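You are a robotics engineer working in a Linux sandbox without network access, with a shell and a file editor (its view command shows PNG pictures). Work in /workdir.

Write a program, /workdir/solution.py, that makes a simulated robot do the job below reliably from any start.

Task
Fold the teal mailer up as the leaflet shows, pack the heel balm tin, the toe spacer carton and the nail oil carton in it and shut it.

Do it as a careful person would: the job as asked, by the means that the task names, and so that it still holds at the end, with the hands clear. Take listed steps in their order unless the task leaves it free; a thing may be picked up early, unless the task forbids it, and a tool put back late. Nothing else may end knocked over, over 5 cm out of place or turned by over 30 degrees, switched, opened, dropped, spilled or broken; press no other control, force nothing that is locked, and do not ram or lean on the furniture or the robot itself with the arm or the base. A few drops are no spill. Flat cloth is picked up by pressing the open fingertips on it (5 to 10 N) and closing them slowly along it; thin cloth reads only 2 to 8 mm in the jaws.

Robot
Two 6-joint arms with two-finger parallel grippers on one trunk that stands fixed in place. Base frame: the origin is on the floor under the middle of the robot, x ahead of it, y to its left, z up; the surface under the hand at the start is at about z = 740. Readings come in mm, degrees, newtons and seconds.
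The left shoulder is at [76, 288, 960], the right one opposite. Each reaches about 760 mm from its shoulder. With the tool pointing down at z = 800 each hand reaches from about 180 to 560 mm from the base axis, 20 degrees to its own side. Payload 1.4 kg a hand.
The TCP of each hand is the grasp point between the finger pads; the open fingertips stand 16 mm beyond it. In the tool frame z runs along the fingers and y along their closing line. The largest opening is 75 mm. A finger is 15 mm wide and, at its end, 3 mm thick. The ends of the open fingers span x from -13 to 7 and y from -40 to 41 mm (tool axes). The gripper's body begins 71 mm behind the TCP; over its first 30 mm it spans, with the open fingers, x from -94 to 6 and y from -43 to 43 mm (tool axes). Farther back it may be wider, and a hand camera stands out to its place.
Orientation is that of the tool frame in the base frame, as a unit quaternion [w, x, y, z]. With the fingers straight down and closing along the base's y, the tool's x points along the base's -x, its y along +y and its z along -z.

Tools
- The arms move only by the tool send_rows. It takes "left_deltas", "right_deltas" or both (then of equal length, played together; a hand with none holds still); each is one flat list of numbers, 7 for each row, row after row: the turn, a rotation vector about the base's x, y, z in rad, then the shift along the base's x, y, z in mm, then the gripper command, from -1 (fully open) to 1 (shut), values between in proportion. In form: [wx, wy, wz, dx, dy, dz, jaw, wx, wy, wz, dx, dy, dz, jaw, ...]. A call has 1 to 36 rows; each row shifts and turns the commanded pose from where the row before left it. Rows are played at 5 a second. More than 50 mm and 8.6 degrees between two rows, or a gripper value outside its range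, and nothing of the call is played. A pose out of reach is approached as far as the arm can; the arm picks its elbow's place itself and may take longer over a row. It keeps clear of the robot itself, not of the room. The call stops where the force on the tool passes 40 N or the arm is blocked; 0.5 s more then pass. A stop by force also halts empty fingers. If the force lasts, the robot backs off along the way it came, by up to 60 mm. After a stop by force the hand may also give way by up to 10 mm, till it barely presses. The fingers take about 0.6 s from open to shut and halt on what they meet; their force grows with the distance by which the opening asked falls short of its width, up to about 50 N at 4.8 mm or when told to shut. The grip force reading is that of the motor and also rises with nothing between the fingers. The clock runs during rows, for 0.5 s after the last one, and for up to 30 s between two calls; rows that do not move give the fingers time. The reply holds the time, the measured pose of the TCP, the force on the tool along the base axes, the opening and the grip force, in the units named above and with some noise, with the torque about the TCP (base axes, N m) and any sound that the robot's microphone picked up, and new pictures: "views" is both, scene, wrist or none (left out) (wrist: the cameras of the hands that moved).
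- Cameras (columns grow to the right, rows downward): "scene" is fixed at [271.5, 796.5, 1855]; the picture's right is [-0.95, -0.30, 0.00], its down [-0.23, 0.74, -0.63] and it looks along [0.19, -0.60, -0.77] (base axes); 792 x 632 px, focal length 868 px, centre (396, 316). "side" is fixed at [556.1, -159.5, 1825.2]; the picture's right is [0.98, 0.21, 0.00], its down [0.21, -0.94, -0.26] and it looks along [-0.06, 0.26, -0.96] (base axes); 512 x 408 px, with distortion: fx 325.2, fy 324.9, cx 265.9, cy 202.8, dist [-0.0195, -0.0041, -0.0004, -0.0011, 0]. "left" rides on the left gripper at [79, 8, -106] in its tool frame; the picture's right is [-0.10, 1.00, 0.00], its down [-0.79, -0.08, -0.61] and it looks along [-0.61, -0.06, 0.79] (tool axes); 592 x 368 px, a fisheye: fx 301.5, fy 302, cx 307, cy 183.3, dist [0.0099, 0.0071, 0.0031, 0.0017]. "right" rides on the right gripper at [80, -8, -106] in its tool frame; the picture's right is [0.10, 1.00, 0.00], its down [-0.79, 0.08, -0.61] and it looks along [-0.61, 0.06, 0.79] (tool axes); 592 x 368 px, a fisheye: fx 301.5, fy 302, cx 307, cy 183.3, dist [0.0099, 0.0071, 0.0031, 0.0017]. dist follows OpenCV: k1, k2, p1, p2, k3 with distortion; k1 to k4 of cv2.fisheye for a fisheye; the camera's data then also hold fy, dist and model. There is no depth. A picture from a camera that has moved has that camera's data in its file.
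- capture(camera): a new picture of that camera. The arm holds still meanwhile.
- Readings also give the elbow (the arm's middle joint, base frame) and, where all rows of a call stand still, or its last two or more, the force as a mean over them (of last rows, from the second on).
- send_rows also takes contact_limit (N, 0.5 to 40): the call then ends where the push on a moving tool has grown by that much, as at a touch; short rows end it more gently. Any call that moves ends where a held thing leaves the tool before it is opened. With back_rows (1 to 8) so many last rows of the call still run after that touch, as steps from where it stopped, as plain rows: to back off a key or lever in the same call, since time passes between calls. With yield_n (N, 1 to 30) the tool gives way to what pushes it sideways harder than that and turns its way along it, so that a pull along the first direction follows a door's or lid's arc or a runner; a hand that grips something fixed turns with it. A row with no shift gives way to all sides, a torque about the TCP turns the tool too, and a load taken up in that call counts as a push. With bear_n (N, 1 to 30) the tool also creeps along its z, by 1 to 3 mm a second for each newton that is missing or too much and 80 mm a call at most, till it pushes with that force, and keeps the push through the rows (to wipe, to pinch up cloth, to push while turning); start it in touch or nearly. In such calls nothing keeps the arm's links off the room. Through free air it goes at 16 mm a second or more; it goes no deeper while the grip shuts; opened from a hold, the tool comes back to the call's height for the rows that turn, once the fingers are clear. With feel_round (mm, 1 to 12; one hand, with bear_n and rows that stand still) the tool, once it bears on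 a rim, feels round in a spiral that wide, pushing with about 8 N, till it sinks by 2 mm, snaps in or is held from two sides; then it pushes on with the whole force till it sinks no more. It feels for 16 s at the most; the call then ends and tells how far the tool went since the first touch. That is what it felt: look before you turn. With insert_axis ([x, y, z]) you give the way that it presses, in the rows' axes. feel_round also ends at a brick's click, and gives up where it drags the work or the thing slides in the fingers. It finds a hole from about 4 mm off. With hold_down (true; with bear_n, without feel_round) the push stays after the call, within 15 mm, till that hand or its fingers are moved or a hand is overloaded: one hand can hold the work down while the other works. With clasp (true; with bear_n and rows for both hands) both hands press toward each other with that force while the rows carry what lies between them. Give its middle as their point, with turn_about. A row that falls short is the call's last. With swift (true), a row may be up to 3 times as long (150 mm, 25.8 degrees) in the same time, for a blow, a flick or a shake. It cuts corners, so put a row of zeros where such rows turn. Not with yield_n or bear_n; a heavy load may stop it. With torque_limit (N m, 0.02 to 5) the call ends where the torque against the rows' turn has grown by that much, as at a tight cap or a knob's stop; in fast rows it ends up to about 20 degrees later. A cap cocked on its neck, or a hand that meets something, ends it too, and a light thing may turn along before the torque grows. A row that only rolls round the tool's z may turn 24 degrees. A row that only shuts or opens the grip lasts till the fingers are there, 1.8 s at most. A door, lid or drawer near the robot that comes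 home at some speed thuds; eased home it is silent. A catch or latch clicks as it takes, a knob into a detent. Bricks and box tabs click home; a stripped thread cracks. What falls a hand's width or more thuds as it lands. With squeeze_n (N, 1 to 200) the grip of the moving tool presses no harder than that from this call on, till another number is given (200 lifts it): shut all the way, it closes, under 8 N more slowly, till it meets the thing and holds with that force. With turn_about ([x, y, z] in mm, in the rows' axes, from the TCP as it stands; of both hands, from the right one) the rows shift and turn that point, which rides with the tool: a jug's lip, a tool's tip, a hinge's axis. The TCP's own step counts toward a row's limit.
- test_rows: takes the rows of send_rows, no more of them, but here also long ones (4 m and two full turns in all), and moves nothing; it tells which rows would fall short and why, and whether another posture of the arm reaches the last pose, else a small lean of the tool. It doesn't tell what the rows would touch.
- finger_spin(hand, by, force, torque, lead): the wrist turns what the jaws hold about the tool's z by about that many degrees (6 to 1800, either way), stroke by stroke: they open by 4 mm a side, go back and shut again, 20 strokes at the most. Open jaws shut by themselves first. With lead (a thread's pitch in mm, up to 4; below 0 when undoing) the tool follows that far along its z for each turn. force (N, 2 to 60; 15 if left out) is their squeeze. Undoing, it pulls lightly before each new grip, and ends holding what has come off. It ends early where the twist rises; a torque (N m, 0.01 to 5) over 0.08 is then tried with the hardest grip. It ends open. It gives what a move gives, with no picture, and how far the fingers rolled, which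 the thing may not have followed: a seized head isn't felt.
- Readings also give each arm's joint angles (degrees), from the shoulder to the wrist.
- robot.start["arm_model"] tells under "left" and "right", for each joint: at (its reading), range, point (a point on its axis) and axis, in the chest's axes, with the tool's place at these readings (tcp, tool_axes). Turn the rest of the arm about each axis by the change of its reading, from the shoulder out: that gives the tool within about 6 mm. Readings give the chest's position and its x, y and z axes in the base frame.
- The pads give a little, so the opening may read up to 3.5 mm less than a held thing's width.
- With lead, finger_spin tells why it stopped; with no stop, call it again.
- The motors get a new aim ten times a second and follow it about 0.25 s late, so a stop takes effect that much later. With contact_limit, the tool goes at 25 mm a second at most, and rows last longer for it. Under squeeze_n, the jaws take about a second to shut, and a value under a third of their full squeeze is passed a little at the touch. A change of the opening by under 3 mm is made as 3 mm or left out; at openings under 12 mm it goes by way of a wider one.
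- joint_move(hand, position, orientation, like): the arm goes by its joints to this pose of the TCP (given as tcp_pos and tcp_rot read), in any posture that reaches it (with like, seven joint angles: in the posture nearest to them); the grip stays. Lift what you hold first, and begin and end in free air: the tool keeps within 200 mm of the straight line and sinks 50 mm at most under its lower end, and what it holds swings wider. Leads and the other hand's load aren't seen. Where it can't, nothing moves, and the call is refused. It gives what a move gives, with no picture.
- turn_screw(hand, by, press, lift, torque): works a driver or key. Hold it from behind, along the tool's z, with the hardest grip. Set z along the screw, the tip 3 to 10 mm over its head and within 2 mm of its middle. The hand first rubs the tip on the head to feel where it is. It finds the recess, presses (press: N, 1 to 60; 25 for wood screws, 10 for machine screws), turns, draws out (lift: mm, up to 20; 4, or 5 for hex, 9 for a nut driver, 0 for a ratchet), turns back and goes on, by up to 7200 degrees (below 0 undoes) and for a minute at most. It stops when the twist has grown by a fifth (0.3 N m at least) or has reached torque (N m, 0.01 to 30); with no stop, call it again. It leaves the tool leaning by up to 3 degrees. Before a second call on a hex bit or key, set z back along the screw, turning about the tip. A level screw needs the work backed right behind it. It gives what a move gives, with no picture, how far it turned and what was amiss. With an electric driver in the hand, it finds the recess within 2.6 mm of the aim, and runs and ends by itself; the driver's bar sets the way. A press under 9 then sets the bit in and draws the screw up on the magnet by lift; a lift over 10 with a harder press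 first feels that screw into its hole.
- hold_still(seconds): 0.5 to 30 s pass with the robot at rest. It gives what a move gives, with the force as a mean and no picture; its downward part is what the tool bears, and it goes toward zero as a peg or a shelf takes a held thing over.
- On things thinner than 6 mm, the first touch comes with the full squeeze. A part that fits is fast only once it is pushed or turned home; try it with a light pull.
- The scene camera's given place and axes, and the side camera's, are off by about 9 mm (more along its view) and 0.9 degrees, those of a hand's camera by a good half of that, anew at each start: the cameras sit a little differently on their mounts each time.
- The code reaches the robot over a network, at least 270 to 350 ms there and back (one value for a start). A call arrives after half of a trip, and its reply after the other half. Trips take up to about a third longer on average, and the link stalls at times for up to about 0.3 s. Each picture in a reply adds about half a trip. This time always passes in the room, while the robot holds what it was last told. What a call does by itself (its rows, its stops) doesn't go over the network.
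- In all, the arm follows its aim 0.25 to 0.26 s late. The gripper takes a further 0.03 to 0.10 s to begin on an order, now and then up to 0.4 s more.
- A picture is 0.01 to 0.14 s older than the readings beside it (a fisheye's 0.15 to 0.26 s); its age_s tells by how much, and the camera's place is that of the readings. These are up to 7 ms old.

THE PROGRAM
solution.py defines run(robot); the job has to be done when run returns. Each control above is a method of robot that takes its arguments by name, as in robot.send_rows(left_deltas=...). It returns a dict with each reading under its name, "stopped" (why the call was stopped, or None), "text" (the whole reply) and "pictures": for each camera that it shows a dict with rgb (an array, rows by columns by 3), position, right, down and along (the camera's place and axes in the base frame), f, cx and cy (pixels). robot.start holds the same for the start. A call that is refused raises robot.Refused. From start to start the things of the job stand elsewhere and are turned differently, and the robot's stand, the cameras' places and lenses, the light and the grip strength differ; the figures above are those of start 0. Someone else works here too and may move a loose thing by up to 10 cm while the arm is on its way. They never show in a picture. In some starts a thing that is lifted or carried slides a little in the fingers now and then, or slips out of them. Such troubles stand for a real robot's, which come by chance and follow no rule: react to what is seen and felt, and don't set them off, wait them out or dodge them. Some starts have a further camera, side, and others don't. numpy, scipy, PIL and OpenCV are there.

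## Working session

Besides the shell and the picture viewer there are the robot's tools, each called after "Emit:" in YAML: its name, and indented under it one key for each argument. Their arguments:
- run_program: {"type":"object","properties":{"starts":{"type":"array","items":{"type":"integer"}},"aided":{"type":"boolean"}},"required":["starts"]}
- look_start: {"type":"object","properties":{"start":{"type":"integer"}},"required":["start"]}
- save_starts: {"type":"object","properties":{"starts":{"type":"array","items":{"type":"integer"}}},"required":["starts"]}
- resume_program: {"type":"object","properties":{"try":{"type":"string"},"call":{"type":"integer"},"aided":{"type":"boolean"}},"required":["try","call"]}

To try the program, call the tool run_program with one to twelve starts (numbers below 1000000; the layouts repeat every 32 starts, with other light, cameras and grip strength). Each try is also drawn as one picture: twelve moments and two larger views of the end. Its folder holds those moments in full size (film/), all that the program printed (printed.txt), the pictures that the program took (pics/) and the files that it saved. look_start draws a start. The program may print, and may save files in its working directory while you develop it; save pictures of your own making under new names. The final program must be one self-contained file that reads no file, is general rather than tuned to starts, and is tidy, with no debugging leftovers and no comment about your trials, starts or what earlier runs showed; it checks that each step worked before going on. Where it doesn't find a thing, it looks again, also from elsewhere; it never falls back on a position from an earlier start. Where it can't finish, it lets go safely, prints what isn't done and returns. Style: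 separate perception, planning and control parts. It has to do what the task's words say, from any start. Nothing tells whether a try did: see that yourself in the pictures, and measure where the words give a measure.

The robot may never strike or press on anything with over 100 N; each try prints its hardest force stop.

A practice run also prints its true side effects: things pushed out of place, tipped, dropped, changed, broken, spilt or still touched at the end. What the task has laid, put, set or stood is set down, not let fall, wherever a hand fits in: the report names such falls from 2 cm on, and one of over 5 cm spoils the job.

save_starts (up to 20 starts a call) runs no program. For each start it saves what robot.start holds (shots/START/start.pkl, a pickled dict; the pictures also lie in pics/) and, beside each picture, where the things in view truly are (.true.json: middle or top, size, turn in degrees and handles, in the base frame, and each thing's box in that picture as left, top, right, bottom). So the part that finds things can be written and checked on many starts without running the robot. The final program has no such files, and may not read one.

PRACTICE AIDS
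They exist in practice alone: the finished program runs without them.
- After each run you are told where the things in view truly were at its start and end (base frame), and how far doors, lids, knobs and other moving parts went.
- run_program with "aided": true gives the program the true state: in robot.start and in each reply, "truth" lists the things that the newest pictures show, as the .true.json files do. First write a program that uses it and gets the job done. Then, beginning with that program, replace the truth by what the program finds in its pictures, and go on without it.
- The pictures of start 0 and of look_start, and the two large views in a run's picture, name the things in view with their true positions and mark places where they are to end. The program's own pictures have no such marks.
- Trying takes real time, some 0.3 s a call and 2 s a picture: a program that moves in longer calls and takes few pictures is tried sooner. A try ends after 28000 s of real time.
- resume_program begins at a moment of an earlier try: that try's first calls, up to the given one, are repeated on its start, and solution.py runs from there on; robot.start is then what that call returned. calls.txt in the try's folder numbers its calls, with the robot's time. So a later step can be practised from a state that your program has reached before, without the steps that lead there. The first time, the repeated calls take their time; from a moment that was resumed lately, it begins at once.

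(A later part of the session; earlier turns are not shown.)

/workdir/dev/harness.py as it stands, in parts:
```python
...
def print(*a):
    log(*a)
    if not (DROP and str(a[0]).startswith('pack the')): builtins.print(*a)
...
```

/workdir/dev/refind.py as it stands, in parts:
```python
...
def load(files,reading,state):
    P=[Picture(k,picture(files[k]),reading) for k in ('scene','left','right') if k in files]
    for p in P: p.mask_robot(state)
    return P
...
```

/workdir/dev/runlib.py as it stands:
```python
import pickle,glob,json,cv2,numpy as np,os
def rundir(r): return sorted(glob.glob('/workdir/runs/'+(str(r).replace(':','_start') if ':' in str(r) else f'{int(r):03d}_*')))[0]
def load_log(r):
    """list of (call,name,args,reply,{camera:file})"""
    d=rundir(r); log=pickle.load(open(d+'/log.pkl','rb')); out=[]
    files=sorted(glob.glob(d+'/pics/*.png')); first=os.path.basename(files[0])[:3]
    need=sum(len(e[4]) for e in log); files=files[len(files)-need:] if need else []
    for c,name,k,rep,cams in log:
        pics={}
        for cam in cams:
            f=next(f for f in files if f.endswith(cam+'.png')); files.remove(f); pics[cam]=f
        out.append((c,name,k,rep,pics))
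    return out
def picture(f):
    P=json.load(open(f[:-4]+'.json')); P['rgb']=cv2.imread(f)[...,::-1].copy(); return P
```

```bash
cd /workdir && sed -n 1,110p src/56_moves2.py; cat src/60_control.py
```

```text
class Load:
    """An item between the right hand's fingers; `flip` is the camera's azimuth in the item's frame."""

    def __init__(self, item, flip, lean, tilt):
        self.item, self.flip, self.lean, self.tilt = item, flip, lean, tilt
        self.width = 2 * item.half[1]

    def way(self, spot, azimuth, more_lean=0., more_tilt=0., **more):
        """The waypoint at which the lowest corner of the fingertips is level with a spot between them."""
        lean, tilt = self.lean + more_lean, self.tilt + more_tilt
        return Way(spot + .5 * self.width * abs(sin(tilt)) * Z, leaning(azimuth, lean, tilt),
                   vec(7. * np.tanh(self.lean / 5.), 0., 16.), **more)


@tunable(lean=(-15, -12, 45), swing=(-100, 0, 100), distance=(230, 270, 360))
def hover(m, spot, lean, swing, distance):
    """Holds the right hand's camera over a spot on the table, with the open fingers beside it in the picture."""
    x, y, _ = shoulder('right') - spot
    R = leaning(np.degrees(np.arctan2(y, x)) + swing, lean, 0.)
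    m.reach('right', Way(R @ (TIP - LENS - distance * ry(-14.) @ Z), R, TIP, OPEN, frame=spot * (X + Y)))


def pick_up(m, load, skew):
    """Takes a carton off its middle, so that it will lie farther back in the mailer than the fingers can go."""
    item = load.item
    spot = 9. * (not item.disc) * heading(load.flip)

    def gripping(height, **more):
        return load.way(spot + height * Z, load.flip + skew, frame=item.place, **more)

    m.reach('right', gripping(item.top + 45., opening=min(load.width + 30., OPEN)))
    m.look_at(item)
    m.blocks = [block for block in m.blocks if block is not item]
    m.move('right', gripping(item.top + 12.), gripping(item.bottom + 2., step=6.), Way(force=-3 * Z), still=1)
    m.move('right', Way(opening=load.width + 12., rows=2), Way(opening=load.width, shut=True), still=6,
           squeeze=item.squeeze)
    held = m.width('right', load.width)
    load.width = min(item.size[1:], key=lambda width: abs(width - held))
    m.check_grip('right', load.width - 5., load.width + 5.)
    m.load = load
    m.move('right', Way(force=NO_FORCE), gripping(item.bottom + 20., step=8.), gripping(item.top + 45.))


def set_down(m, spot, rise, *axes, frame=None):
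    load = m.load

    def over(height, **more):
        return load.way(spot + height * Z, *axes, frame=frame, **more)

    m.reach('right', over(rise, shut=True))
    if frame is None:
        m.look('right')
    m.check_grip('right', 10., OPEN)
    m.move('right', over(rise - 10.), over(25., step=15.), over(2., step=6.), Way(force=-3 * Z), still=1)
    m.load = None
    m.move('right', Way(force=-Z, opening=load.width + 8., shut=False, rows=3), over(25., force=NO_FORCE, step=8.),
           over(rise))


@tunable(u=(-9, -4, 2), shift=(-3, 0, 3), swing=(-12, 0, 12), more_lean=(-12, -4, 12), more_tilt=(-15, 0, 15))
def put_in(m, v, facing, u, shift, swing, more_lean, more_tilt):
    """Sets the load down on the mailer's base, with the camera toward the azimuth `facing`."""
    set_down(m, vec(u, v + shift, CARD), 95., facing + swing, more_lean, more_tilt)


@tunable(lean=(-15, 38, 49), tilt=(-9, 0, 9), skew=(-8, 0, 8), **put_in.limits)
def pack(m, item, flip, lean, tilt, skew, **placing):
    pick_up(m, Load(item, flip, lean, tilt), skew)
    put_in(m, **placing)


@tunable(along=(-90, 0, 90), across=(-40, 0, 40), lean=(0, 30, 42))
def draw_board(m, board, along, across, lean):
    """Draws the board a little toward the right shoulder, for an item that lies out of reach."""
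    home = unit((shoulder('right') - board.place) * (X + Y)) @ rz(m.box.place[2])
    spot = m.box.relative(board.place + rz(board.place[2]) @ vec(along, across, 0.)) * (X + Y) + board.top * Z
    press_down(m, 'right', spot, leaning(np.degrees(np.arctan2(home[1], home[0])), lean, 0.), 40., 7.)
    m.move('right', Way(spot + 28 * home, force=3 * home - 7 * Z, step=5.), still=1)
    lift_off(m, 'right')


def clamping(m, name, spot, approach, camera, folds, **more):
    """The waypoint with a finger on each face of a panel, both pointing to an azimuth of the flat blank."""
    R, p = (part[INDEX[name]] for part in panel_frames(m.box.folded(folds).angles))
    y, z = camera * R[:, 2], R @ heading(approach)
    return Way(R @ vec(*spot, 0.) + p, np.c_[np.cross(y, z), y, z], TIP, folds=folds, **more)


def hold_tuck(m, side, camera, lean, along):
    """Clamps the upright tuck; gives the function for the waypoints that move it."""
    def holding(folds, **more):
        return clamping(m, 'tuck', (274., side * along), 180. + side * lean, side * camera, folds, **more)

    def as_it_stands():
        return Way(holding({}).at, holding({'lid': max(m.box['lid'] + m.box['tuck'], -3.), 'tuck': 0.}).R)

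    hand, grip = FLANK[side], as_it_stands()
    m.reach(hand, Way(grip.at - 62 * grip.R[:, 2], grip.R, TIP, 50., touch={'tuck': ANYHOW, 'lid': ANYHOW}))
    m.look(hand)
    grip = as_it_stands()
    m.move(hand, Way(grip.at - 50 * grip.R[:, 2], grip.R), Way(grip.at, step=12.), Way(opening=4., rows=4),
           Way(shut=True), still=2, squeeze=HARDEST_GRIP)
    m.check_grip(hand, .3, 9.)
    m.move(hand, holding({'lid': 0., 'tuck': 0.}, force=-6 * Z))
    return holding


@tunable(lean=(0, 50, 65), along=(25, 52, 68), **sweep_limits((1, 40, 200), (-53, 0, 252)))
# ======================================================================
# Control: the real arms
# ======================================================================

JOINT_FRICTION = vec(.3, .65, .45, .3, .4, .4)           # degrees of lag
FLEX = 0.25                                              # mm per N that the readings don't show
HARDEST_GRIP = 200.
ROWS_PER_CALL = 36


def row_between(last, command):
    p, R, jaw = command
    return np.r_[np.radians(turn_of(R @ last[1].T)), p - last[0], jaw]


class Hands(Mover):
    """Moves the soft arms along waypoints, making up for friction, load and offsets."""

    def __init__(self, robot, sight):
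        super().__init__(Mailer(FOR_SIDE_WALLS.ideal), {}, [])
        self.robot, self.sight, self.reading = robot, sight, robot.start
        self.commanded, self.aim, self.lag, self.trim = {}, {}, {}, {}
        self.clicks, self.touched, self.pictures = 0, False, []
        for hand in SIDE:
            self.start_afresh(hand)

    def first_look(self):
        self.pictures = [Picture(camera, self.reading['pictures'][camera], self.reading) for camera in MOUNT]
        for picture in self.pictures[1:]:
            self.sight.calibrate_mount(picture)
        self.sight.update(self.pictures, self.box, True)
        self.restate()

    def read_pose(self, hand):
        return tool_pose(self.reading, hand)

    def read_joints(self, hand):
        return inverse(hand, *self.read_pose(hand))[0]

    def start_afresh(self, hand):
        """Takes the measured pose for the commanded one."""
        self.commanded[hand] = self.read_pose(hand)
        self.aim[hand] = self.read_joints(hand)
        self.lag[hand], self.trim[hand] = np.zeros(6), np.zeros(6)
        self.stance[hand] = free_way(hand, self.aim[hand] + self.offsets[hand], self.reading[hand + '_width'])
        self.stance[hand].shut = self.carries(hand)

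    def carries(self, hand):
        return hand == 'right' and self.load is not None

    def lose_load(self):
        """An item that has left the fingers is to be looked for under them."""
        if self.load:
            self.load.item.place = self.read_pose('right')[0] * (X + Y)
        self.load = None

    def restate(self):
        """Brings the stances in line with what is now known of the joints' offsets."""
        self.offsets = {hand: joint_offsets(self.sight.mean, hand) for hand in SIDE}
        for hand, way in self.stance.items():
            *_, p, way.R = forward(hand, self.aim[hand] + self.offsets[hand])
            way.at = p + way.R @ way.point

    def command_for(self, hand, q, jaw, push=0.):
        """The pose and grip to command for the arm to get to the true joint angles q."""
        aim = q - self.offsets[hand]
        self.lag[hand] = np.clip(self.lag[hand] + 3. * (aim - self.aim[hand]),
                                 -JOINT_FRICTION, JOINT_FRICTION)
        self.aim[hand] = aim
        asked = np.clip(aim + self.lag[hand] + self.trim[hand] + push, JOINT_LOW + .3, JOINT_HIGH - .3)
        return *forward(hand, asked)[4:], jaw

    def in_rows(self, commands):
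        """Each hand's list of commands, filled in so that one row leads from each to the next."""
        filled, last = {hand: [] for hand in commands}, dict(self.commanded)
        for poses in zip(*commands.values()):
            rows = {hand: row_between(last[hand], pose) for hand, pose in zip(commands, poses)}
            count = 1 + int(max(max(np.linalg.norm(row[:3]) / .146, np.linalg.norm(row[3:6]) / 48.)
                                for row in rows.values()))
            for hand, row in rows.items():
                p, R, *_ = last[hand]
                filled[hand] += [(p + share * row[3:6], rotation(share * np.degrees(row[:3])) @ R, row[6])
                                 for share in np.arange(1., count + 1.) / count]
                last[hand] = filled[hand][-1]
        return filled

    def play(self, commands, options):
        """One call.  Gives how many commands were played, and by how much each hand fell short of the last."""
        rows = {hand: list(map(row_between, [self.commanded[hand]] + poses, poses[:ROWS_PER_CALL]))
                for hand, poses in commands.items()}
        deltas = {hand + '_deltas': np.ravel(rows[hand]).tolist() for hand in rows}
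        try:
            self.reading = self.robot.send_rows(**deltas, views='none', **options)
        except self.robot.Refused as refusal:
            for hand in commands:
                self.start_afresh(hand)
            raise Trouble(f'the robot refuses a move: {refusal}') from refusal
        text, stopped = self.reading['text'], self.reading['stopped']
        self.clicks += text.count('click')
        short = {hand: float(mm) for hand, mm in re.findall(r'(left|right) hand out of reach.*short by ([\d.]+)', text)}
        last_row = re.search(r'row (\d+)', text) if stopped or short else None
        count = int(last_row.group(1)) if last_row else ROWS_PER_CALL
        self.commanded.update({hand: poses[:count][-1][:2] for hand, poses in commands.items()})
        return count, short

    def send(self, commands, **options):
        """Plays commands.  A slight shortfall, or card that slides out of the fingers, is no reason to break off."""
        stops = 0
        while any(commands.values()):
            commands = self.in_rows(commands)
            count, short = self.play(commands, options)
            stopped = self.reading['stopped']
            stops += bool(stopped)
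            commands = {hand: poses[count:] for hand, poses in commands.items()}
            serious = stopped and (self.load or 'left the tool' not in stopped)
            if serious or stops > 6 or max(short.values(), default=0.) > 20.:
                for hand in SIDE if stopped else short:
                    self.start_afresh(hand)
                if stopped and 'left the tool' in stopped:
                    self.lose_load()
                raise Trouble(f"the {' and '.join(commands)} arm was stopped: {stopped or 'out of reach'}")
            if stopped:
                length = max(map(len, commands.values()))
                again = {hand: [(*self.commanded[hand], self.jaw(hand))] for hand in SIDE}
                commands = {hand: again[hand] + commands.get(hand, again[hand] * length) for hand in SIDE}
            for hand in SIDE if stopped else short:
                self.commanded[hand] = self.read_pose(hand)

    def move(self, hand, *ways, still=0, squeeze=None, brace=0.):
        """With brace, the other hand meets that share of the level push as it comes."""
        commands, forces, self.touched = {hand: []}, [], True
        for way in ways:
            track, _ = self.advance(hand, way)
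            postures, _ = inverse(hand, track.p, track.R)
            pushes = wind_up(hand, postures, track.point, track.force)
            commands[hand] += [self.command_for(hand, q, self.jaw(hand, opening), push)
                               for q, push, opening in zip(postures, pushes, track.opening)]
            forces += list(track.force)
        if brace:
            other = OTHER[hand]
            way, q = self.stance[other], self.aim[other] + self.offsets[other]
            pushes = wind_up(other, q[None], way.point[None], way.force - brace * np.array(forces) * (X + Y))
            commands[other] = [self.command_for(other, q, self.jaw(other), push) for push in pushes]
        self.send({h: c + c[-1:] * still for h, c in commands.items()},
                  **({'squeeze_n': squeeze} if squeeze else {}))

    def jaw(self, hand, opening=None):
        way = self.stance[hand]
        opening = way.opening if opening is None else opening
        return 1. if way.shut else float(np.clip(1. - 2. * opening / OPEN, -1., 1.))

    def travel(self, hand, goal):
        """Goes through free air to a full waypoint."""
        q_to, _ = inverse(hand, goal.tcp(), goal.R)
        route = free_route(self, hand, self.aim[hand] + self.offsets[hand], q_to,
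                           max(goal.opening, self.stance[hand].opening), 45. * bool(self.load))
        self.stance[hand] = goal
        commands = []
        for a, b in zip(route, route[1:]):
            fine = a + np.linspace(0., 1., 9)[:, None] * (b - a)
            *_, p, R = forward(hand, fine)
            count = max(8. * np.linalg.norm(np.diff(p, axis=0), axis=1).max() / 42.,
                        8. * max(np.linalg.norm(turn_of(m)) for m in R[1:] @ transposed(R[:-1])) / 7.6)
            for share in np.arange(1., int(count) + 2.) / (int(count) + 1.):
                commands.append(self.command_for(hand, a + share * (b - a), self.jaw(hand)))
        self.send({hand: commands + commands[-1:] * 2})
        if np.abs(self.aim[hand] - self.read_joints(hand)).max() > 1.5:
            self.send({hand: commands[-1:] * 3})
        error = np.clip(self.aim[hand] - self.read_joints(hand), -1.5, 1.5)
        self.trim[hand] += error - np.clip(error, -.3, .3)

    def reach(self, hand, way):
        self.travel(hand, way.following(free_way(hand, PARK, self.stance[hand].opening), self.box.place))

    def is_at(self, hand, q):
        return np.abs(self.aim[hand] + self.offsets[hand] - q).max() < 6.

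    def park(self, hand, q=PARK):
        goal = free_way(hand, q, self.stance[hand].opening)
        goal.shut = self.stance[hand].shut
        if not self.is_at(hand, q):
            self.travel(hand, goal)

    def relax(self):
        for hand in sorted(SIDE, key=lambda h: h in self.grips):
            if self.stance[hand].force.any():
                self.move(hand, Way(force=NO_FORCE), still=1)

    def withdraw(self, hand):
        """Lets go of the mailer and backs away; an item stays in the fingers."""
        if self.is_at(hand, PARK):
            return
        width = self.reading[hand + '_width']
        self.grips.pop(hand, None)
        if hand == 'right' and width < 10.:
            self.lose_load()
        if not self.carries(hand) and (width > .3 or self.stance[hand].shut):
            self.move(hand, Way(opening=np.clip(width + 12., 26., OPEN), shut=False, rows=4))
        back_away(self, **tune(self, back_away, [dict(hand=hand)], trials=40)[0])

    def shortfall(self, hand):
        """From where the hand's tool point truly is to where it is to be."""
        way = self.stance[hand]
        *_, p, R = forward(hand, self.read_joints(hand) + self.offsets[hand])
        return way.at - (p + R @ way.point - FLEX * way.force)

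    def measured(self, hand):
        """Where the tool point has got to, in the mailer's frame."""
        return self.here(hand)[0] - self.shortfall(hand) @ frame_of(self.box.place)[0]

    def width(self, hand, _):
        return self.reading[hand + '_width']

    def push_home(self, hand, direction, most=14.):
        """Pushes harder until the tool point has got as far as it is to go in this direction."""
        turn, _ = frame_of(self.box.place)
        for _ in range(7):
            missing = self.shortfall(hand) @ turn @ direction
            force = self.stance[hand].force @ turn
            if missing < 1. or force @ direction >= most:
                break
            self.move(hand, Way(force=force + direction * min(0.4 * missing + .3, 3.)), still=1)

    def check_home(self, hand, direction, name):
        missing = self.shortfall(hand) @ frame_of(self.box.place)[0] @ direction
        if missing > 7.:
            raise Trouble(f'{name} stops {missing:.0f} mm short')

    def until_clicks(self, count, attempts):
        """Hands out the attempts until so many clicks have been heard since the last time."""
        for attempt in attempts:
            if self.clicks >= count:
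                break
            yield attempt
        if self.clicks < count:
            raise Trouble('the tabs do not click home')
        self.clicks = 0

    def check_grip(self, hand, low, high):
        width = self.reading[hand + '_width']
        if not low <= width <= high:
            raise Trouble(f'the {hand} fingers stand {width:.0f} mm apart, not {low:.0f} to {high:.0f}')

    def imagine(self, folds):
        pass

    def photograph(self, *cameras):
        return [Picture(camera, self.robot.capture(camera=camera)['pictures'][camera], self.reading)
                for camera in cameras]

    def observe(self, *hands):
        """Takes new pictures and finds the mailer in them; tells whether they show it."""
        self.pictures = self.photograph('scene', *hands)
        seen = self.sight.update(self.pictures, self.box, self.touched)
        self.touched = not seen
        self.restate()
        return seen

    def look(self, hand):
        """The last look before a hand touches the mailer."""
        expected = self.box.place
        if not self.observe(hand):
            raise Trouble('the mailer is not seen')
        check_unmoved('mailer', expected, self.box.place, 25., 10.)

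    def look_at(self, item):
        """The last look before the right hand takes an item; the mailer's walls hide one that lies in it."""
        if self.box.holds(item):
            within = self.box.relative(item.place)
            self.look('right')
            item.place = self.box.absolute(within)
            return
        pictures, expected = self.photograph('right'), item.place
        self.sight.prepare(pictures)
        self.restate()
        place, agreement = find_thing(pictures, self.sight.mean, item, [expected], 10., 6. * (not item.round))
        if agreement < .2:
            raise Trouble(f'the {item.name} is not where it was')
        item.place = place
        check_unmoved(item.name, expected, place, 40., 16.)


def check_unmoved(name, expected, found, shift, turn):
    if np.linalg.norm((found - expected)[:2]) > shift or abs(wrap(found[2] - expected[2])) > turn:
        raise Trouble(f'the {name} has moved')
```

```bash
cd /workdir && ls runs/077_start134 runs/077_start134/pics | head -40; ls runs/077_start134/pics | awk -F_ '$1>=328 && $1<=360' | tr '\n' ' '; sed -n 380,440p runs/077_start134/trace.txt | cut -c1-200; grep -n "^33[0-5]\|^34[6-9]" runs/077_start134/calls.txt | cut -c1-300
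```

```text
runs/077_start134:
calls.txt
film
film.png
finds.pkl
log.pkl
looks.pkl
marks.pkl
pics
printed.txt
solution.py
trace.txt

runs/077_start134/pics:
000_left.json
000_left.png
000_right.json
000_right.png
000_scene.json
000_scene.png
000_side.json
000_side.png
004_scene.json
004_scene.png
005_left.json
005_left.png
006_right.json
006_right.png
007_scene.json
007_scene.png
008_left.json
008_left.png
009_right.json
009_right.png
012_scene.json
012_scene.png
013_left.json
013_left.png
043_scene.json
043_scene.png
331_scene.json 331_scene.png 332_left.json 332_left.png 333_right.json 333_right.png 336_scene.json 336_scene.png 337_right.json 337_right.png 341_right.json 341_right.png 347_scene.json 347_scene.png 348_right.json 348_right.png 352_scene.json 352_scene.png 353_left.json 353_left.png 354_right.json 354_right.png 355_scene.json 355_scene.png 356_left.json 356_left.png 357_right.json 357_right.png 360_right.json 360_right.png    [384] look r 0.85 [389 79 3] err [-3 5 1]  
   [384] spot False nail [550 -49 -61] roll 0 bot 8 q 0.02 0.01 0.01 0.02 true [551 -59 757] -57.0 tilt 0
      ~385 travel r at [-111 -467 263] short [-0 2 -0] w 74.9
   [387] look r 0.91 [389 79 3] err [-2 5 0]  
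   [387] spot True nail [547 -52 -57] roll 0 bot 8 q 0.38 0.34 0.25 0.35 true [551 -59 757] -57.0 tilt 0
 = hover Lik=12@0/1 lean=26 swing=41 distance=245 
      ~389 travel r at [138 -175 113] short [-3 -2 -3] w 74.9
   [391] look r 0.88 [389 79 3] err [-3 4 1]  
      ~392 travel r at [-87 -440 271] short [-0 2 2] w 74.9
   [392] spot True nail [550 -53 -56] roll 0 bot 8 q 0.61 0.40 0.35 0.44 true [551 -59 757] -57.0 tilt 0
   board [488 -91 212] q 0.57 [490 -96 744] -58.0
 = pack Rblk=5@17/22 lean=31 tilt=9 skew=-6 u=-7 shift=-0 swing=3 more_lean=0 more_tilt=0 flip=0 facing=180 v=-8 
      ~394 travel r at [159 -154 73] short [0 -2 -1] w 59.8
   [395] look_at nail [549 -53 -56] roll 0 bot 8 q 0.70 true [551 -59 757] -57.0 tilt 0
      ~396 move r at [158 -154 12] short [1 -2 -0] w 59.8
      ~397 move r at [158 -154 12] short [6 -1 2] w 29.2
      ~398 move r at [158 -154 73] short [3 -1 3] w 29.3
   DROP nail oil carton row 4/29
      ~399 travel r at [82 -269 115] short [0 0 0] w 40.3
pack the nail oil carton: test drop
      ~400 move r at [82 -269 115] short [2 0 1] w 52.4
      ~401 move r at [83 -273 129] short [2 4 -2] w 52.4
      ~402 travel r at [-87 -440 271] short [1 4 -4] w 52.4
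   [405] look lr 0.95 [389 79 3] err [-3 6 0]  
# pack the nail oil carton @405 t=916 real=1659
   [405] spot True nail [516 -136 -68] roll 0 bot 8 q 0.29 0.25 0.18 0.18 true [518 -143 757] -70.0 tilt 0
 = hover Lik=12@0/1 lean=7 swing=-60 distance=256 
      ~407 travel r at [118 -231 128] short [-1 -5 -3] w 75.1
   [409] look r 0.88 [389 79 3] err [-3 6 1]  
      ~411 travel r at [-88 -441 271] short [4 2 -5] w 75.1
   [411] spot True nail [519 -138 -70] roll 0 bot 8 q 0.57 0.36 0.34 0.32 true [518 -143 757] -70.0 tilt 0
   board [489 -90 32] q 0.58 [490 -96 744] -58.0
 = pack Rblk=3@17/22 lean=37 tilt=4 skew=0 u=-6 shift=-0 swing=4 more_lean=-4 more_tilt=3 flip=0 facing=180 v=-10 
      ~413 travel r at [121 -239 72] short [3 -2 -2] w 59.9
   [414] look_at nail [517 -136 -69] roll 0 bot 8 q 0.53 true [518 -143 757] -70.0 tilt 0
      ~415 move r at [120 -237 11] short [7 1 1] w 59.9
      ~416 move r at [120 -237 11] short [13 1 3] w 29.3
      ~417 move r at [120 -237 72] short [6 -2 6] w 29.3
      ~418 travel r at [-6 -10 100] short [3 5 7] w 29.3
   [420] look r 0.89 [389 79 3] err [-2 7 0]  
      ~421 move r at [-6 -10 7] short [6 6 2] w 29.3
      ~422 move r at [-6 -10 100] short [1 4 3] w 38.3
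      ~423 travel r at [-88 -443 271] short [-0 4 2] w 38.3
   [426] look lr 0.94 [389 80 3] err [-2 6 0]  
   [426] spot True nail [387 72 187] roll 0 bot 3 q 0.38 0.28 0.26 0.22 true [387 64 752] -172.0 tilt 0
   [429] look lr 0.94 [389 80 3] err [-2 6 0]  
# bend the left wing @429 t=968 real=1747
 = fold_wing Lik=12@0/30 lean=50 along=52 first_u=3 first_v=33 first_camera=220 last_u=-53 last_v=-15 last_camera=249 side=1 camera=-1  
      ~430 travel r at [70 -99 253] short [2 -4 -7] w 50.2
   [432] look r 0.89 [389 80 3] err [-2 7 1]  
      ~433 move r at [69 -52 214] short [4 1 2] w 2.2
      ~434 move r at [61 -52 214] short [-1 1 1] w 2.2
      ~435 travel l at [78 155 174] short [0 -1 1] w 0.0
   [437] look l 0.86 [389 80 3] err [-2 5 0]  
      ~438 move l at [52 52 136] short [-2 -0 -2] w 0.0
      ~439 move l at [7 117 177] short [-1 -2 -0] w 0.0
      ~440 travel l at [-44 279 271] short [1 -1 3] w 0.0
      ~441 move r at [61 -49 215] short [3 2 2] w 40.1
      ~442 move r at [61 -97 255] short [1 2 -2] w 40.1
      ~443 travel r at [-87 -442 271] short [-2 2 -2] w 40.1
   [446] look lr 0.93 [388 80 3] err [-3 7 0] LW=91(-1) 
330:330 755.8 s send_rows
331:331 757.3 s send_rows
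332:332 757.7 s capture
333:333 760.7 s send_rows
334:334 762.4 s send_rows
335:335 764.1 s send_rows
346:346 791.1 s capture
347:347 794.1 s send_rows
348:348 799.7 s send_rows
349:349 800.9 s send_rows
```

```bash
cd /workdir && cat src/50_plan.py
```

```text
# ======================================================================
# Planning: hand poses, rehearsal of a move, choice of its postures
# ======================================================================

PARK = vec(-25, 5, 90, 82, 65, -30)
ANYHOW, FROM_OUTSIDE, WITH_PALM = 1, 2, 3


class Trouble(Exception):
    """A step did not go as it should."""


class Way:
    """A waypoint: the tool's `point` is to be `at` a place, with axes R.

    What is left out stays as it was.  `force` is the push that the hand is to
    exert, `shut` tells the fingers to squeeze (`opening` is then what they are
    expected to reach), `touch` tells which panels the fingers may lie
    against, and how, and `folds` the crease angles that are expected there.
    """

    KEPT = ('at', 'R', 'point', 'opening', 'shut', 'force', 'touch')

    def __init__(self, at=None, R=None, point=None, opening=None, shut=None, force=None,
                 touch=None, folds=None, place=None, frame=None, step=25., turn=6., rows=1):
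        self.at, self.R, self.point, self.opening = at, R, point, opening
        self.shut, self.force, self.touch = shut, force, touch
        self.folds, self.place, self.frame = folds or {}, place, frame
        self.step, self.turn, self.rows = step, turn, rows

    def following(self, last, place):
        """This waypoint in the robot's frame, filled in from the one before."""
        turn, origin = frame_of(place if self.frame is None else self.frame)
        full = Way(step=self.step, turn=self.turn, rows=self.rows)
        for key in self.KEPT:
            value = getattr(self, key)
            if value is None:
                value = getattr(last, key)
            elif key in ('at', 'R', 'force'):
                value = turn @ value + (origin if key == 'at' else 0.)
            setattr(full, key, value)
        return full

    def tcp(self):
        return self.at - self.R @ self.point


def free_way(hand, q, opening):
    *_, p, R = forward(hand, q)
    return Way(p + R @ TIP, R, TIP, opening, False, np.zeros(3), {})


class Track:
    """The poses on the way from one full waypoint to the next."""

    def __init__(self, a, b, coarse=False):
        swing = turn_of(b.R @ a.R.T)
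        length, angle = np.linalg.norm(b.at - a.at), np.linalg.norm(swing)
        if coarse:
            count = max(length / 30., angle / 15., 1.)
        else:
            count = max(length / b.step, angle / b.turn, np.linalg.norm(b.force - a.force) / 3.,
                        b.rows)
        self.share = share = np.arange(1., np.ceil(count) + 1.) / np.ceil(count)
        self.R = np.array([rotation(swing * t) @ a.R for t in share])
        self.point, self.force = self.between(a.point, b.point), self.between(a.force, b.force)
        self.p = self.between(a.at, b.at) - apply(self.R, self.point)
        self.opening = self.between(a.opening, b.opening)

    def between(self, a, b):
        return a + np.multiply.outer(self.share, b - a)


class Item:
    """A thing on the table.  Its long side lies along its yaw; once handled, it may have rolled about that side."""

    def __init__(self, name, colour, size, squeeze=None):
        self.name, self.colour, self.size, self.squeeze = name, colour, vec(*size), squeeze
        self.place, self.disc, self.handled = np.zeros(3), size[0] == size[1], False
        self.lay(0, 0.)

    def lay(self, roll, bottom):
        length, width, height = np.abs(rx(roll) @ self.size)
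        self.roll, self.round = roll, self.disc and roll % 180 == 0
        self.half, self.height, self.bottom, self.top = vec(length, width) / 2, height, bottom, bottom + height

    def rolled(self, roll):
        item = copy.copy(self)
        item.lay(roll, self.bottom)
        return item

    def gap(self, points):
        turn, origin = frame_of(self.place)
        local = (points - origin) @ turn
        beside = np.maximum(np.abs(local[..., :2]) - self.half, 0.)
        return np.sqrt((beside ** 2).sum(-1) + np.maximum(local[..., 2] - self.top, 0.) ** 2)


def room_around(balls, places, frames, blocks, touch=None):
    """Room between an arm and each of: mailer, table, other things, trunk; per posture.

    Toward the fingertips less room is asked for, and none at the tips themselves.
    """
    turn = rz(places[:, 2])
    local = (balls[:, :-5] - np.c_[places[:, :2], np.full(len(places), TABLE_Z)][:, None]) @ turn
    beside, before = offsets_from_panels(local, frames)
    gaps = np.hypot(beside, before) - CARD / 2 - RADII[:-5]
    if touch is not None:
        pose, panel = np.nonzero(touch)
        behind = np.where((beside[pose, panel] < 1.) & (touch[pose, panel] == FROM_OUTSIDE)[:, None],
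                          7. - before[pose, panel] - RADII[:-5], 99.)
        may_touch = np.where((touch[pose, panel] == WITH_PALM)[:, None], IS_HAND[:-5], IS_FINGER[:-5])
        gaps[pose, panel] = np.where(may_touch, behind, gaps[pose, panel])
    counted = FROM_TIP[:-5] > 10.
    scale = np.clip(FROM_TIP[:-5] / 50., 0.25, 1.)
    near = [gaps.min(1), local[..., 2] - RADII[:-5], np.full(local.shape[:2], 99.)]
    for block in blocks:
        near[2] = np.minimum(near[2], block.gap(balls[:, :-5]) - RADII[:-5])
    return np.c_[np.stack([(g / scale)[:, counted].min(1) for g in near], 1),
                 gap_to_trunk(balls).min(1)]


class Mover:
    """What rehearsing a move and making it have in common."""

    def __init__(self, box, stance, blocks):
        self.box, self.stance, self.blocks = box, stance, blocks
        self.grips, self.load, self.offsets = {}, None, {hand: np.zeros(6) for hand in SIDE}

    def advance(self, hand, way, coarse=False):
        """Takes over a waypoint; gives the track to it and the mailer as it was before."""
        before = self.box.folded({})
        if way.place is not None:
            self.box.place = np.array(way.place, float)
        for name, angle in way.folds.items():
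            self.box[name] = angle
        last, self.stance[hand] = self.stance[hand], way.following(self.stance[hand], self.box.place)
        return Track(last, self.stance[hand], coarse), before

    def here(self, hand):
        """Place of the hand's tool point and its axes, in the mailer's frame."""
        turn, origin = frame_of(self.box.place)
        return (self.stance[hand].at - origin) @ turn, turn.T @ self.stance[hand].R


class Rehearsal(Mover):
    """Goes through a move in thought and tells how much room it leaves."""

    def __init__(self, start):
        super().__init__(start.box.folded({}), dict(start.stance), list(start.blocks))
        self.grips, self.load, self.offsets, self.samples = dict(start.grips), start.load, start.offsets, []

    def note(self, places, angles, moving=None, track=None):
        sample, n = {'places': places, 'angles': angles}, len(places)
        for hand, way in self.stance.items():
            touch = np.zeros((n, len(PANELS)), int)
            for name, how in way.touch.items():
                touch[:, INDEX[name]] = how
            if hand == moving:
                sample[hand] = track.p, track.R, track.opening, track.point, track.force, touch
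            else:
                standing = way.tcp(), way.R, way.opening, way.point, way.force
                sample[hand] = *(np.array([part] * n, float) for part in standing), touch
        self.samples.append(sample)

    def reach(self, hand, way):
        self.stance[hand] = way.following(free_way(hand, PARK, self.stance[hand].opening), self.box.place)
        self.imagine({})

    def move(self, hand, *ways, **_):
        for way in ways:
            track, before = self.advance(hand, way, coarse=True)
            self.note(track.between(before.place, self.box.place),
                      track.between(before.angles, self.box.angles), hand, track)

    def park(self, hand):
        self.stance[hand] = free_way(hand, PARK, self.stance[hand].opening)

    def imagine(self, folds):
        """Also asks for room with the creases at these angles."""
        self.note(self.box.place[None].copy(), self.box.folded(folds).angles[None])

    def look(self, *_, **__):
        pass

    def look_at(self, _):
        pass

    def measured(self, hand):
        return self.here(hand)[0]

    def width(self, _, expected):
        return expected

    def push_home(self, *_, **__):
        pass

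    def check_home(self, *_):
        pass

    def until_clicks(self, _, attempts):
        return attempts[:1]

    def check_grip(self, *_, **__):
        pass

    def margins(self):
        """For each pose: the room of each arm (limits, four kinds of gap), then between the arms."""
        places, angles = (np.concatenate([s[key] for s in self.samples]) for key in ('places', 'angles'))
        frames = panel_frames(angles)
        columns, commanded = [], []
        for hand in SIDE:
            p, R, opening, point, force, touch = map(np.concatenate, zip(*(s[hand] for s in self.samples)))
            q, margin = inverse(hand, p, R)
            balls = arm_balls(hand, q, opening) + (p - forward(hand, q)[4])[:, None]
            room = room_around(balls, places, frames, self.blocks, touch)
            asked = q - self.offsets[hand]
            hard = np.linalg.norm(force, axis=1) > 5.
            if hard.any():
                asked[hard] += wind_up(hand, q[hard], point[hard], force[hard])
            commanded.append(arm_balls(hand, asked, opening))
            room[:, -1] = gap_to_trunk(commanded[-1]).min(1)
            margin = np.minimum(margin, np.minimum(asked - JOINT_LOW, JOINT_HIGH - asked).min(1))
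            columns += [2. * margin[:, None], room]
        return np.hstack(columns + [gap_between_arms(*commanded)[:, None]])


def tunable(**limits):
    """Marks a move whose named arguments may be chosen: (least, usual, most) for each."""
    def mark(move):
        move.limits = limits
        return move
    return mark


def rate(start, move, choice):
    """A smooth measure of the room that a move leaves, and the least room."""
    rehearsal = Rehearsal(start)
    move(rehearsal, **choice)
    margins = rehearsal.margins()
    least = margins.min()
    return least - 4. * np.log(np.exp((least - margins) / 4.).sum(1).mean()), least


def tune(start, move, options, enough=10., trials=160):
    """The arguments for a move, near to those of one of the options, that leave room; and that room."""
    random = np.random.default_rng(0)
    names = list(move.limits)
    low, usual, high = np.array([move.limits[name] for name in names], float).reshape(-1, 3).T
    rated = []
    for option in options:
        choice = {**dict(zip(names, usual)), **option}
        rated.append((*rate(start, move, choice), choice))
        if rated[-1][1] >= enough:
            return choice, rated[-1][1]
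    best = None
    for score, least, choice in sorted(rated, key=lambda r: -r[0])[:3]:
        values = first = vec(*(choice[name] for name in names))
        spread = 0.08
        for _ in range(trials if names else 0):
            change = random.normal(0., spread, len(names)) * (high - low)
            if random.random() < .2:
                change = (first - values) * random.random()
            varied = np.clip(values + change * (random.random(len(names)) < 0.4), low, high)
            trial = {**choice, **dict(zip(names, varied))}
            new_score, new_least = rate(start, move, trial)
            new_score -= 8. * (((varied - first) / (high - low)) ** 2).sum()
            spread = np.clip(spread * (1.3 if new_score > score else 0.96), 0.02, 0.2)
            if new_score > score:
                score, least, choice, values = new_score, new_least, trial, varied
            if least >= enough:
                return choice, least
        if best is None or least > best[1]:
            best = choice, least
    return best


def free_route(start, hand, q_from, q_to, opening, bulk):
    """Postures by which an arm gets through free air from one posture to another."""
    other = start.stance[OTHER[hand]]
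    other_balls = arm_balls(OTHER[hand], inverse(OTHER[hand], other.tcp(), other.R)[0][None],
                            vec(other.opening))
    R, p = panel_frames(start.box.angles)

    def room(q):
        n = len(q)
        balls = arm_balls(hand, q, np.full(n, opening))
        frames = np.broadcast_to(R, (n,) + R.shape), np.broadcast_to(p, (n,) + p.shape)
        around = room_around(balls, np.tile(start.box.place, (n, 1)), frames, start.blocks)
        tips = balls[:, FROM_TIP < 1.]
        turn, origin = frame_of(start.box.place)
        beside = np.hypot(*offsets_from_panels((tips - origin) @ turn, frames)).min((1, 2)) - bulk
        return np.c_[around, tips[..., 2].min(1) - TABLE_Z - bulk, beside, gap_between_arms(balls, other_balls)].min(1)

    def is_free(i, j):
        share = np.linspace(0., 1., int(cost[i, j] / 15.) + 2)
        need = np.minimum(own[i] - 4. + .1 * share * cost[i, j], own[j] - 4. + .1 * (1. - share) * cost[i, j])
        return (room(nodes[i] + share[:, None] * (nodes[j] - nodes[i])) >= np.minimum(need, asked)).all()

    random = np.random.default_rng(0)
    for asked in (25., 12., 4., 2., -8.):
        nodes = np.vstack([q_from, q_to, postures_around(hand, q_from, q_to, random)])
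        own, tcp = room(nodes), forward(hand, nodes)[4]
        cost = np.linalg.norm(tcp[:, None] - tcp, axis=2) + 3. * np.abs(nodes[:, None] - nodes).max(2) + 30.
        unfit, checked = np.nonzero(own[2:] < min(asked, own[:2].min() + 10.))[0] + 2, set()
        cost[unfit] = cost[:, unfit] = np.inf
        while route := shortest_route(cost):
            for i, j in set(zip(route, route[1:])) - checked:
                checked.add((i, j))
                if not is_free(i, j):
                    cost[i, j] = cost[j, i] = np.inf
                    break
            else:
                return nodes[route]
    raise Trouble(f'the {hand} arm finds no free way')


def postures_around(hand, q_from, q_to, random):
    """Postures that may serve as stages on an arm's way."""
    postures = [PARK]
    for q in (q_from, q_to, (q_from + q_to) / 2):
        *_, tcp, axes = forward(hand, q)
        home = unit(shoulder(hand) - tcp)
        shifts = [60 * Z, 120 * Z, 190 * Z, -60 * axes[:, 2], -120 * axes[:, 2],
                  50 * home + 20 * Z, 100 * home + 50 * Z]
        shifts += list(random.normal(0., 70., (14, 3)) + 70 * Z)
        lifted, margin = inverse(hand, tcp + np.array(shifts), np.tile(axes, (len(shifts), 1, 1)))
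        postures += list(lifted[margin > 3.]) + [q - vec(0., rise, 0., 0., 0., 0.) for rise in (8., 18.)]
        postures += [(q + PARK) / 2 + random.normal(0., 10., 6) for _ in range(4)]
    return np.clip(postures, JOINT_LOW + 2., JOINT_HIGH - 2.)


def shortest_route(cost):
    """Cheapest chain of nodes from node 0 to node 1, or None."""
    total, came_from = cost[0].copy(), np.zeros(len(cost), int)
    total[0] = 0.
    for _ in range(4):
        via = total[:, None] + cost
        better = via.min(0) < total
        came_from[better], total[better] = via.argmin(0)[better], via.min(0)[better]
    if not np.isfinite(total[1]):
        return None
    route = [1]
    while route[-1]:
        route.append(int(came_from[route[-1]]))
    return route[::-1]
```

```bash
cd /workdir && cat dev/pic.py | head -40; python3 - <<'E'
import pickle
log=pickle.load(open('/workdir/runs/077_start134/log.pkl','rb'))
print(type(log), len(log)); print(log[0] if isinstance(log,list) else list(log)[:5])
E
```

```text
# pic.py RUN cols scale crop(x0,y0,x1,y1 or -) calls...
import sys; sys.path.insert(0,'/workdir/dev')
from runlib import *
log=load_log(sys.argv[1]); cols,sc=int(sys.argv[2]),float(sys.argv[3]); crop=None if sys.argv[4]=='-' else [int(x) for x in sys.argv[4].split(',')]
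ims=[]
for c in sys.argv[5:]:
    e=next(e for e in log if e[0]>=int(c) and e[4])
    for cam,f in e[4].items():
        im=cv2.imread(f)
        if crop and cam=='scene': im=im[crop[1]:crop[3],crop[0]:crop[2]]
        k=sc if cam=='scene' or not crop else (crop[3]-crop[1])*sc/im.shape[0]
        im=cv2.resize(im,None,fx=k,fy=k,interpolation=cv2.INTER_AREA if k<1 else cv2.INTER_CUBIC); cv2.putText(im,str(e[0]),(3,14),0,.5,(0,0,255),1); ims.append(im)
rows=[ims[i:i+cols] for i in range(0,len(ims),cols)]
rows=[np.hstack([cv2.copyMakeBorder(i,0,max(j.shape[0] for j in r)-i.shape[0],0,2,0) for i in r]) for r in rows]
W=max(r.shape[1] for r in rows); cv2.imwrite('/workdir/v/a.png',np.vstack([cv2.copyMakeBorder(r,0,2,0,W-r.shape[1],0) for r in rows]))
<class 'list'> 510
(1, 'send_rows', {'left_deltas': [-0.11632540156685052, -0.007592594325394496, -0.014848850676948099, 11.836278331013148, 22.21178466748006, 16.49484210846208, -1.0, -0.10314913502288652, -0.04913928468724346, -0.01226004541654605, 9.170012891757608, 24.63101330472898, 17.626518657966926, -1.0, -0.08919202353285079, -0.07888783326486284, -0.010103630400621772, 6.759410791974744, 27.013810895469987, 18.259222002237266, -1.0, -0.06933496743437698, -0.10495420774161984, -0.0061302160712196135, 3.8596319665545593, 29.013851657691873, 19.003147613128704, -1.0, 0.0, 0.0, 0.0, 0.0, 0.0, 0.0, -1.0, 0.0, 0.0, 0.0, 0.0, 0.0, 0.0, -1.0], 'views': 'none'}, {'stopped': None, 'text': "time_s: 5.9\nleft_tcp_pos: [319.6, 371.6, 1023.4]\nleft_tcp_rot: [0.121, 0.03, 0.976, -0.177]\nleft_force: [-1.9, -1.7, -1.4]\nleft_mean force: [-2.8, -1.56, -2.32]\nleft_moment: [0.04, -0.02, 0.02]\nleft_width: 75.1\nleft_grasp_force: 0.0\nleft_joint angles: [-26.1, 4.6, 0.0, 91.0, 81.4, 65.4, -28.9]\nleft_elbow: [97.1, 318.0, 1223.1]\nright_tcp_pos: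 [298.1, -405.6, 950.6]\nright_tcp_rot: [-0.002, 0.001, 1.0, -0.006]\nright_force: [0.1, -0.3, -0.1]\nright_mean force: [-0.12, 0.07, -0.05]\nright_moment: [0.01, -0.03, -0.03]\nright_width: 75.1\nright_grasp_force: 0.1\nright_joint angles: [-20.1, 6.7, 0.0, 104.3, 69.0, 90.7, -20.1]\nright_elbow: [108.1, -317.1, 1222.0]\nleft joints allow a turn about the tool's z of: [90.0, -160.0]\nchest position: [0.1, 0.0, 960.0]\nchest axes: [[1.0, 0.0, 0.0], [0.0, 1.0, 0.0], [0.0, 0.0, 1.0]]", 'time_s': 5.9, 'left_tcp_pos': [319.6, 371.6, 1023.4], 'left_tcp_rot': [0.121, 0.03, 0.976, -0.177], 'left_force': [-1.9, -1.7, -1.4], 'left_mean force': [-2.8, -1.56, -2.32], 'left_moment': [0.04, -0.02, 0.02], 'left_width': 75.1, 'left_grasp_force': 0.0, 'left_joint angles': [-26.1, 4.6, 0.0, 91.0, 81.4, 65.4, -28.9], 'left_elbow': [97.1, 318.0, 1223.1], 'right_tcp_pos': [298.1, -405.6, 950.6], 'right_tcp_rot': [-0.002, 0.001, 1.0, -0.006], 'right_force': [0.1, -0.3, -0.1], 'right_mean force': [-0.12, 0.07, -0.05], 'right_moment': [0.01, -0.03, -0.03], 'right_width': 75.1, 'right_grasp_force': 0.1, 'right_joint angles': [-20.1, 6.7, 0.0, 104.3, 69.0, 90.7, -20.1], 'right_elbow': [108.1, -317.1, 1222.0], "left joints allow a turn about the tool's z of": [90.0, -160.0], 'chest position': [0.1, 0.0, 960.0], 'chest axes': [[1.0, 0.0, 0.0], [0.0, 1.0, 0.0], [0.0, 0.0, 1.0]], 'truth': [{'name': 'teal mailer', 'centre': [470.0, 353.0, 741.0], 'size': [206.0, 123.0, 3.0], 'yaw': -74.0, 'tilt': 0, 'foot_top_z': [740.0, 743.0]}, {'name': 'heel balm tin', 'centre': [423.0, -137.0, 756.0], 'size': [50.0, 50.0, 17.0], 'yaw': -63.0, 'tilt': 0, 'foot_top_z': [748.0, 765.0]}, {'name': 'teal mailer inside', 'top': [474.0, 354.0, 743.0], 'size': [162.0, 96.0], 'yaw': -74.0}, {'name': 'toe spacer carton', 'centre':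 [492.0, -94.0, 756.0], 'size': [76.0, 42.0, 17.0], 'yaw': -58.0, 'tilt': 0, 'foot_top_z': [748.0, 765.0]}, {'name': 'nail oil carton', 'centre': [556.0, -55.0, 757.0], 'size': [84.0, 30.0, 18.0], 'yaw': -53.0, 'tilt': 0, 'foot_top_z': [748.0, 766.0]}, {'name': 'teal mailer front wall', 'centre': [381.0, 328.0, 741.0], 'moves': 'turns', 'axis': [-0.27, 0.96, 0.0], 'pivot': [411.0, 336.0, 741.0], 'now': 0.0, 'shut_open': [90.0, 0.0]}, {'name': 'teal mailer left front ear', 'centre': [347.0, 451.0, 741.0], 'handles': [[345.0, 473.0, 741.0]], 'moves': 'turns', 'axis': [0.96, 0.27, 0.0], 'pivot': [352.0, 424.0, 741.0], 'now': -0.0, 'shut_open': [90.0, 0.0]}, {'name': 'teal mailer left outer wall', 'centre': [433.0, 483.0, 741.0], 'moves': 'turns', 'axis': [0.96, 0.27, 0.0], 'pivot': [442.0, 453.0, 741.0], 'now': 0.0, 'shut_open': [90.0, 0.0]}, {'name': 'teal mailer left wall top', 'centre': [424.0, 517.0, 741.0], 'moves': 'turns', 'axis': [0.96, 0.27, 0.0], 'pivot': [425.0, 513.0, 741.0], 'now': 0.0, 'shut_open': [90.0, 0.0]}, {'name': 'teal mailer right front ear', 'centre': [416.0, 206.0, 741.0], 'handles': [[426.0, 185.0, 741.0]], 'moves': 'turns', 'axis': [-0.96, -0.27, 0.0], 'pivot': [407.0, 231.0, 741.0], 'now': -0.0, 'shut_open': [90.0, 0.0]}, {'name': 'teal mailer left inner wall', 'centre': [414.0, 550.0, 741.0], 'handles': [[408.0, 572.0, 741.0]], 'moves': 'turns', 'axis': [0.96, 0.27, 0.0], 'pivot': [423.0, 520.0, 741.0], 'now': 0.0, 'shut_open': [90.0, 0.0]}, {'name': 'teal mailer right outer wall', 'centre': [507.0, 223.0, 741.0], 'moves': 'turns', 'axis': [-0.96, -0.27, 0.0], 'pivot': [498.0, 254.0, 741.0], 'now': 0.0, 'shut_open': [90.0, 0.0]}, {'name': 'teal mailer back wall', 'centre': [560.0, 379.0, 741.0], 'moves': 'turns', 'axis': [0.27, -0.96, 0.0], 'pivot':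 [529.0, 370.0, 741.0], 'now': -0.0, 'shut_open': [90.0, 0.0]}, {'name': 'teal mailer left back ear', 'centre': [523.0, 501.0, 741.0], 'handles': [[514.0, 521.0, 741.0]], 'moves': 'turns', 'axis': [0.96, 0.27, 0.0], 'pivot': [533.0, 475.0, 741.0], 'now': 0.0, 'shut_open': [90.0, 0.0]}, {'name': 'teal mailer right wall top', 'centre': [516.0, 190.0, 741.0], 'moves': 'turns', 'axis': [-0.96, -0.27, 0.0], 'pivot': [515.0, 193.0, 741.0], 'now': 0.0, 'shut_open': [90.0, 0.0]}, {'name': 'teal mailer right back ear', 'centre': [593.0, 256.0, 741.0], 'handles': [[595.0, 233.0, 741.0]], 'moves': 'turns', 'axis': [-0.96, -0.27, 0.0], 'pivot': [587.0, 283.0, 741.0], 'now': 0.0, 'shut_open': [90.0, 0.0]}]}, [])
```

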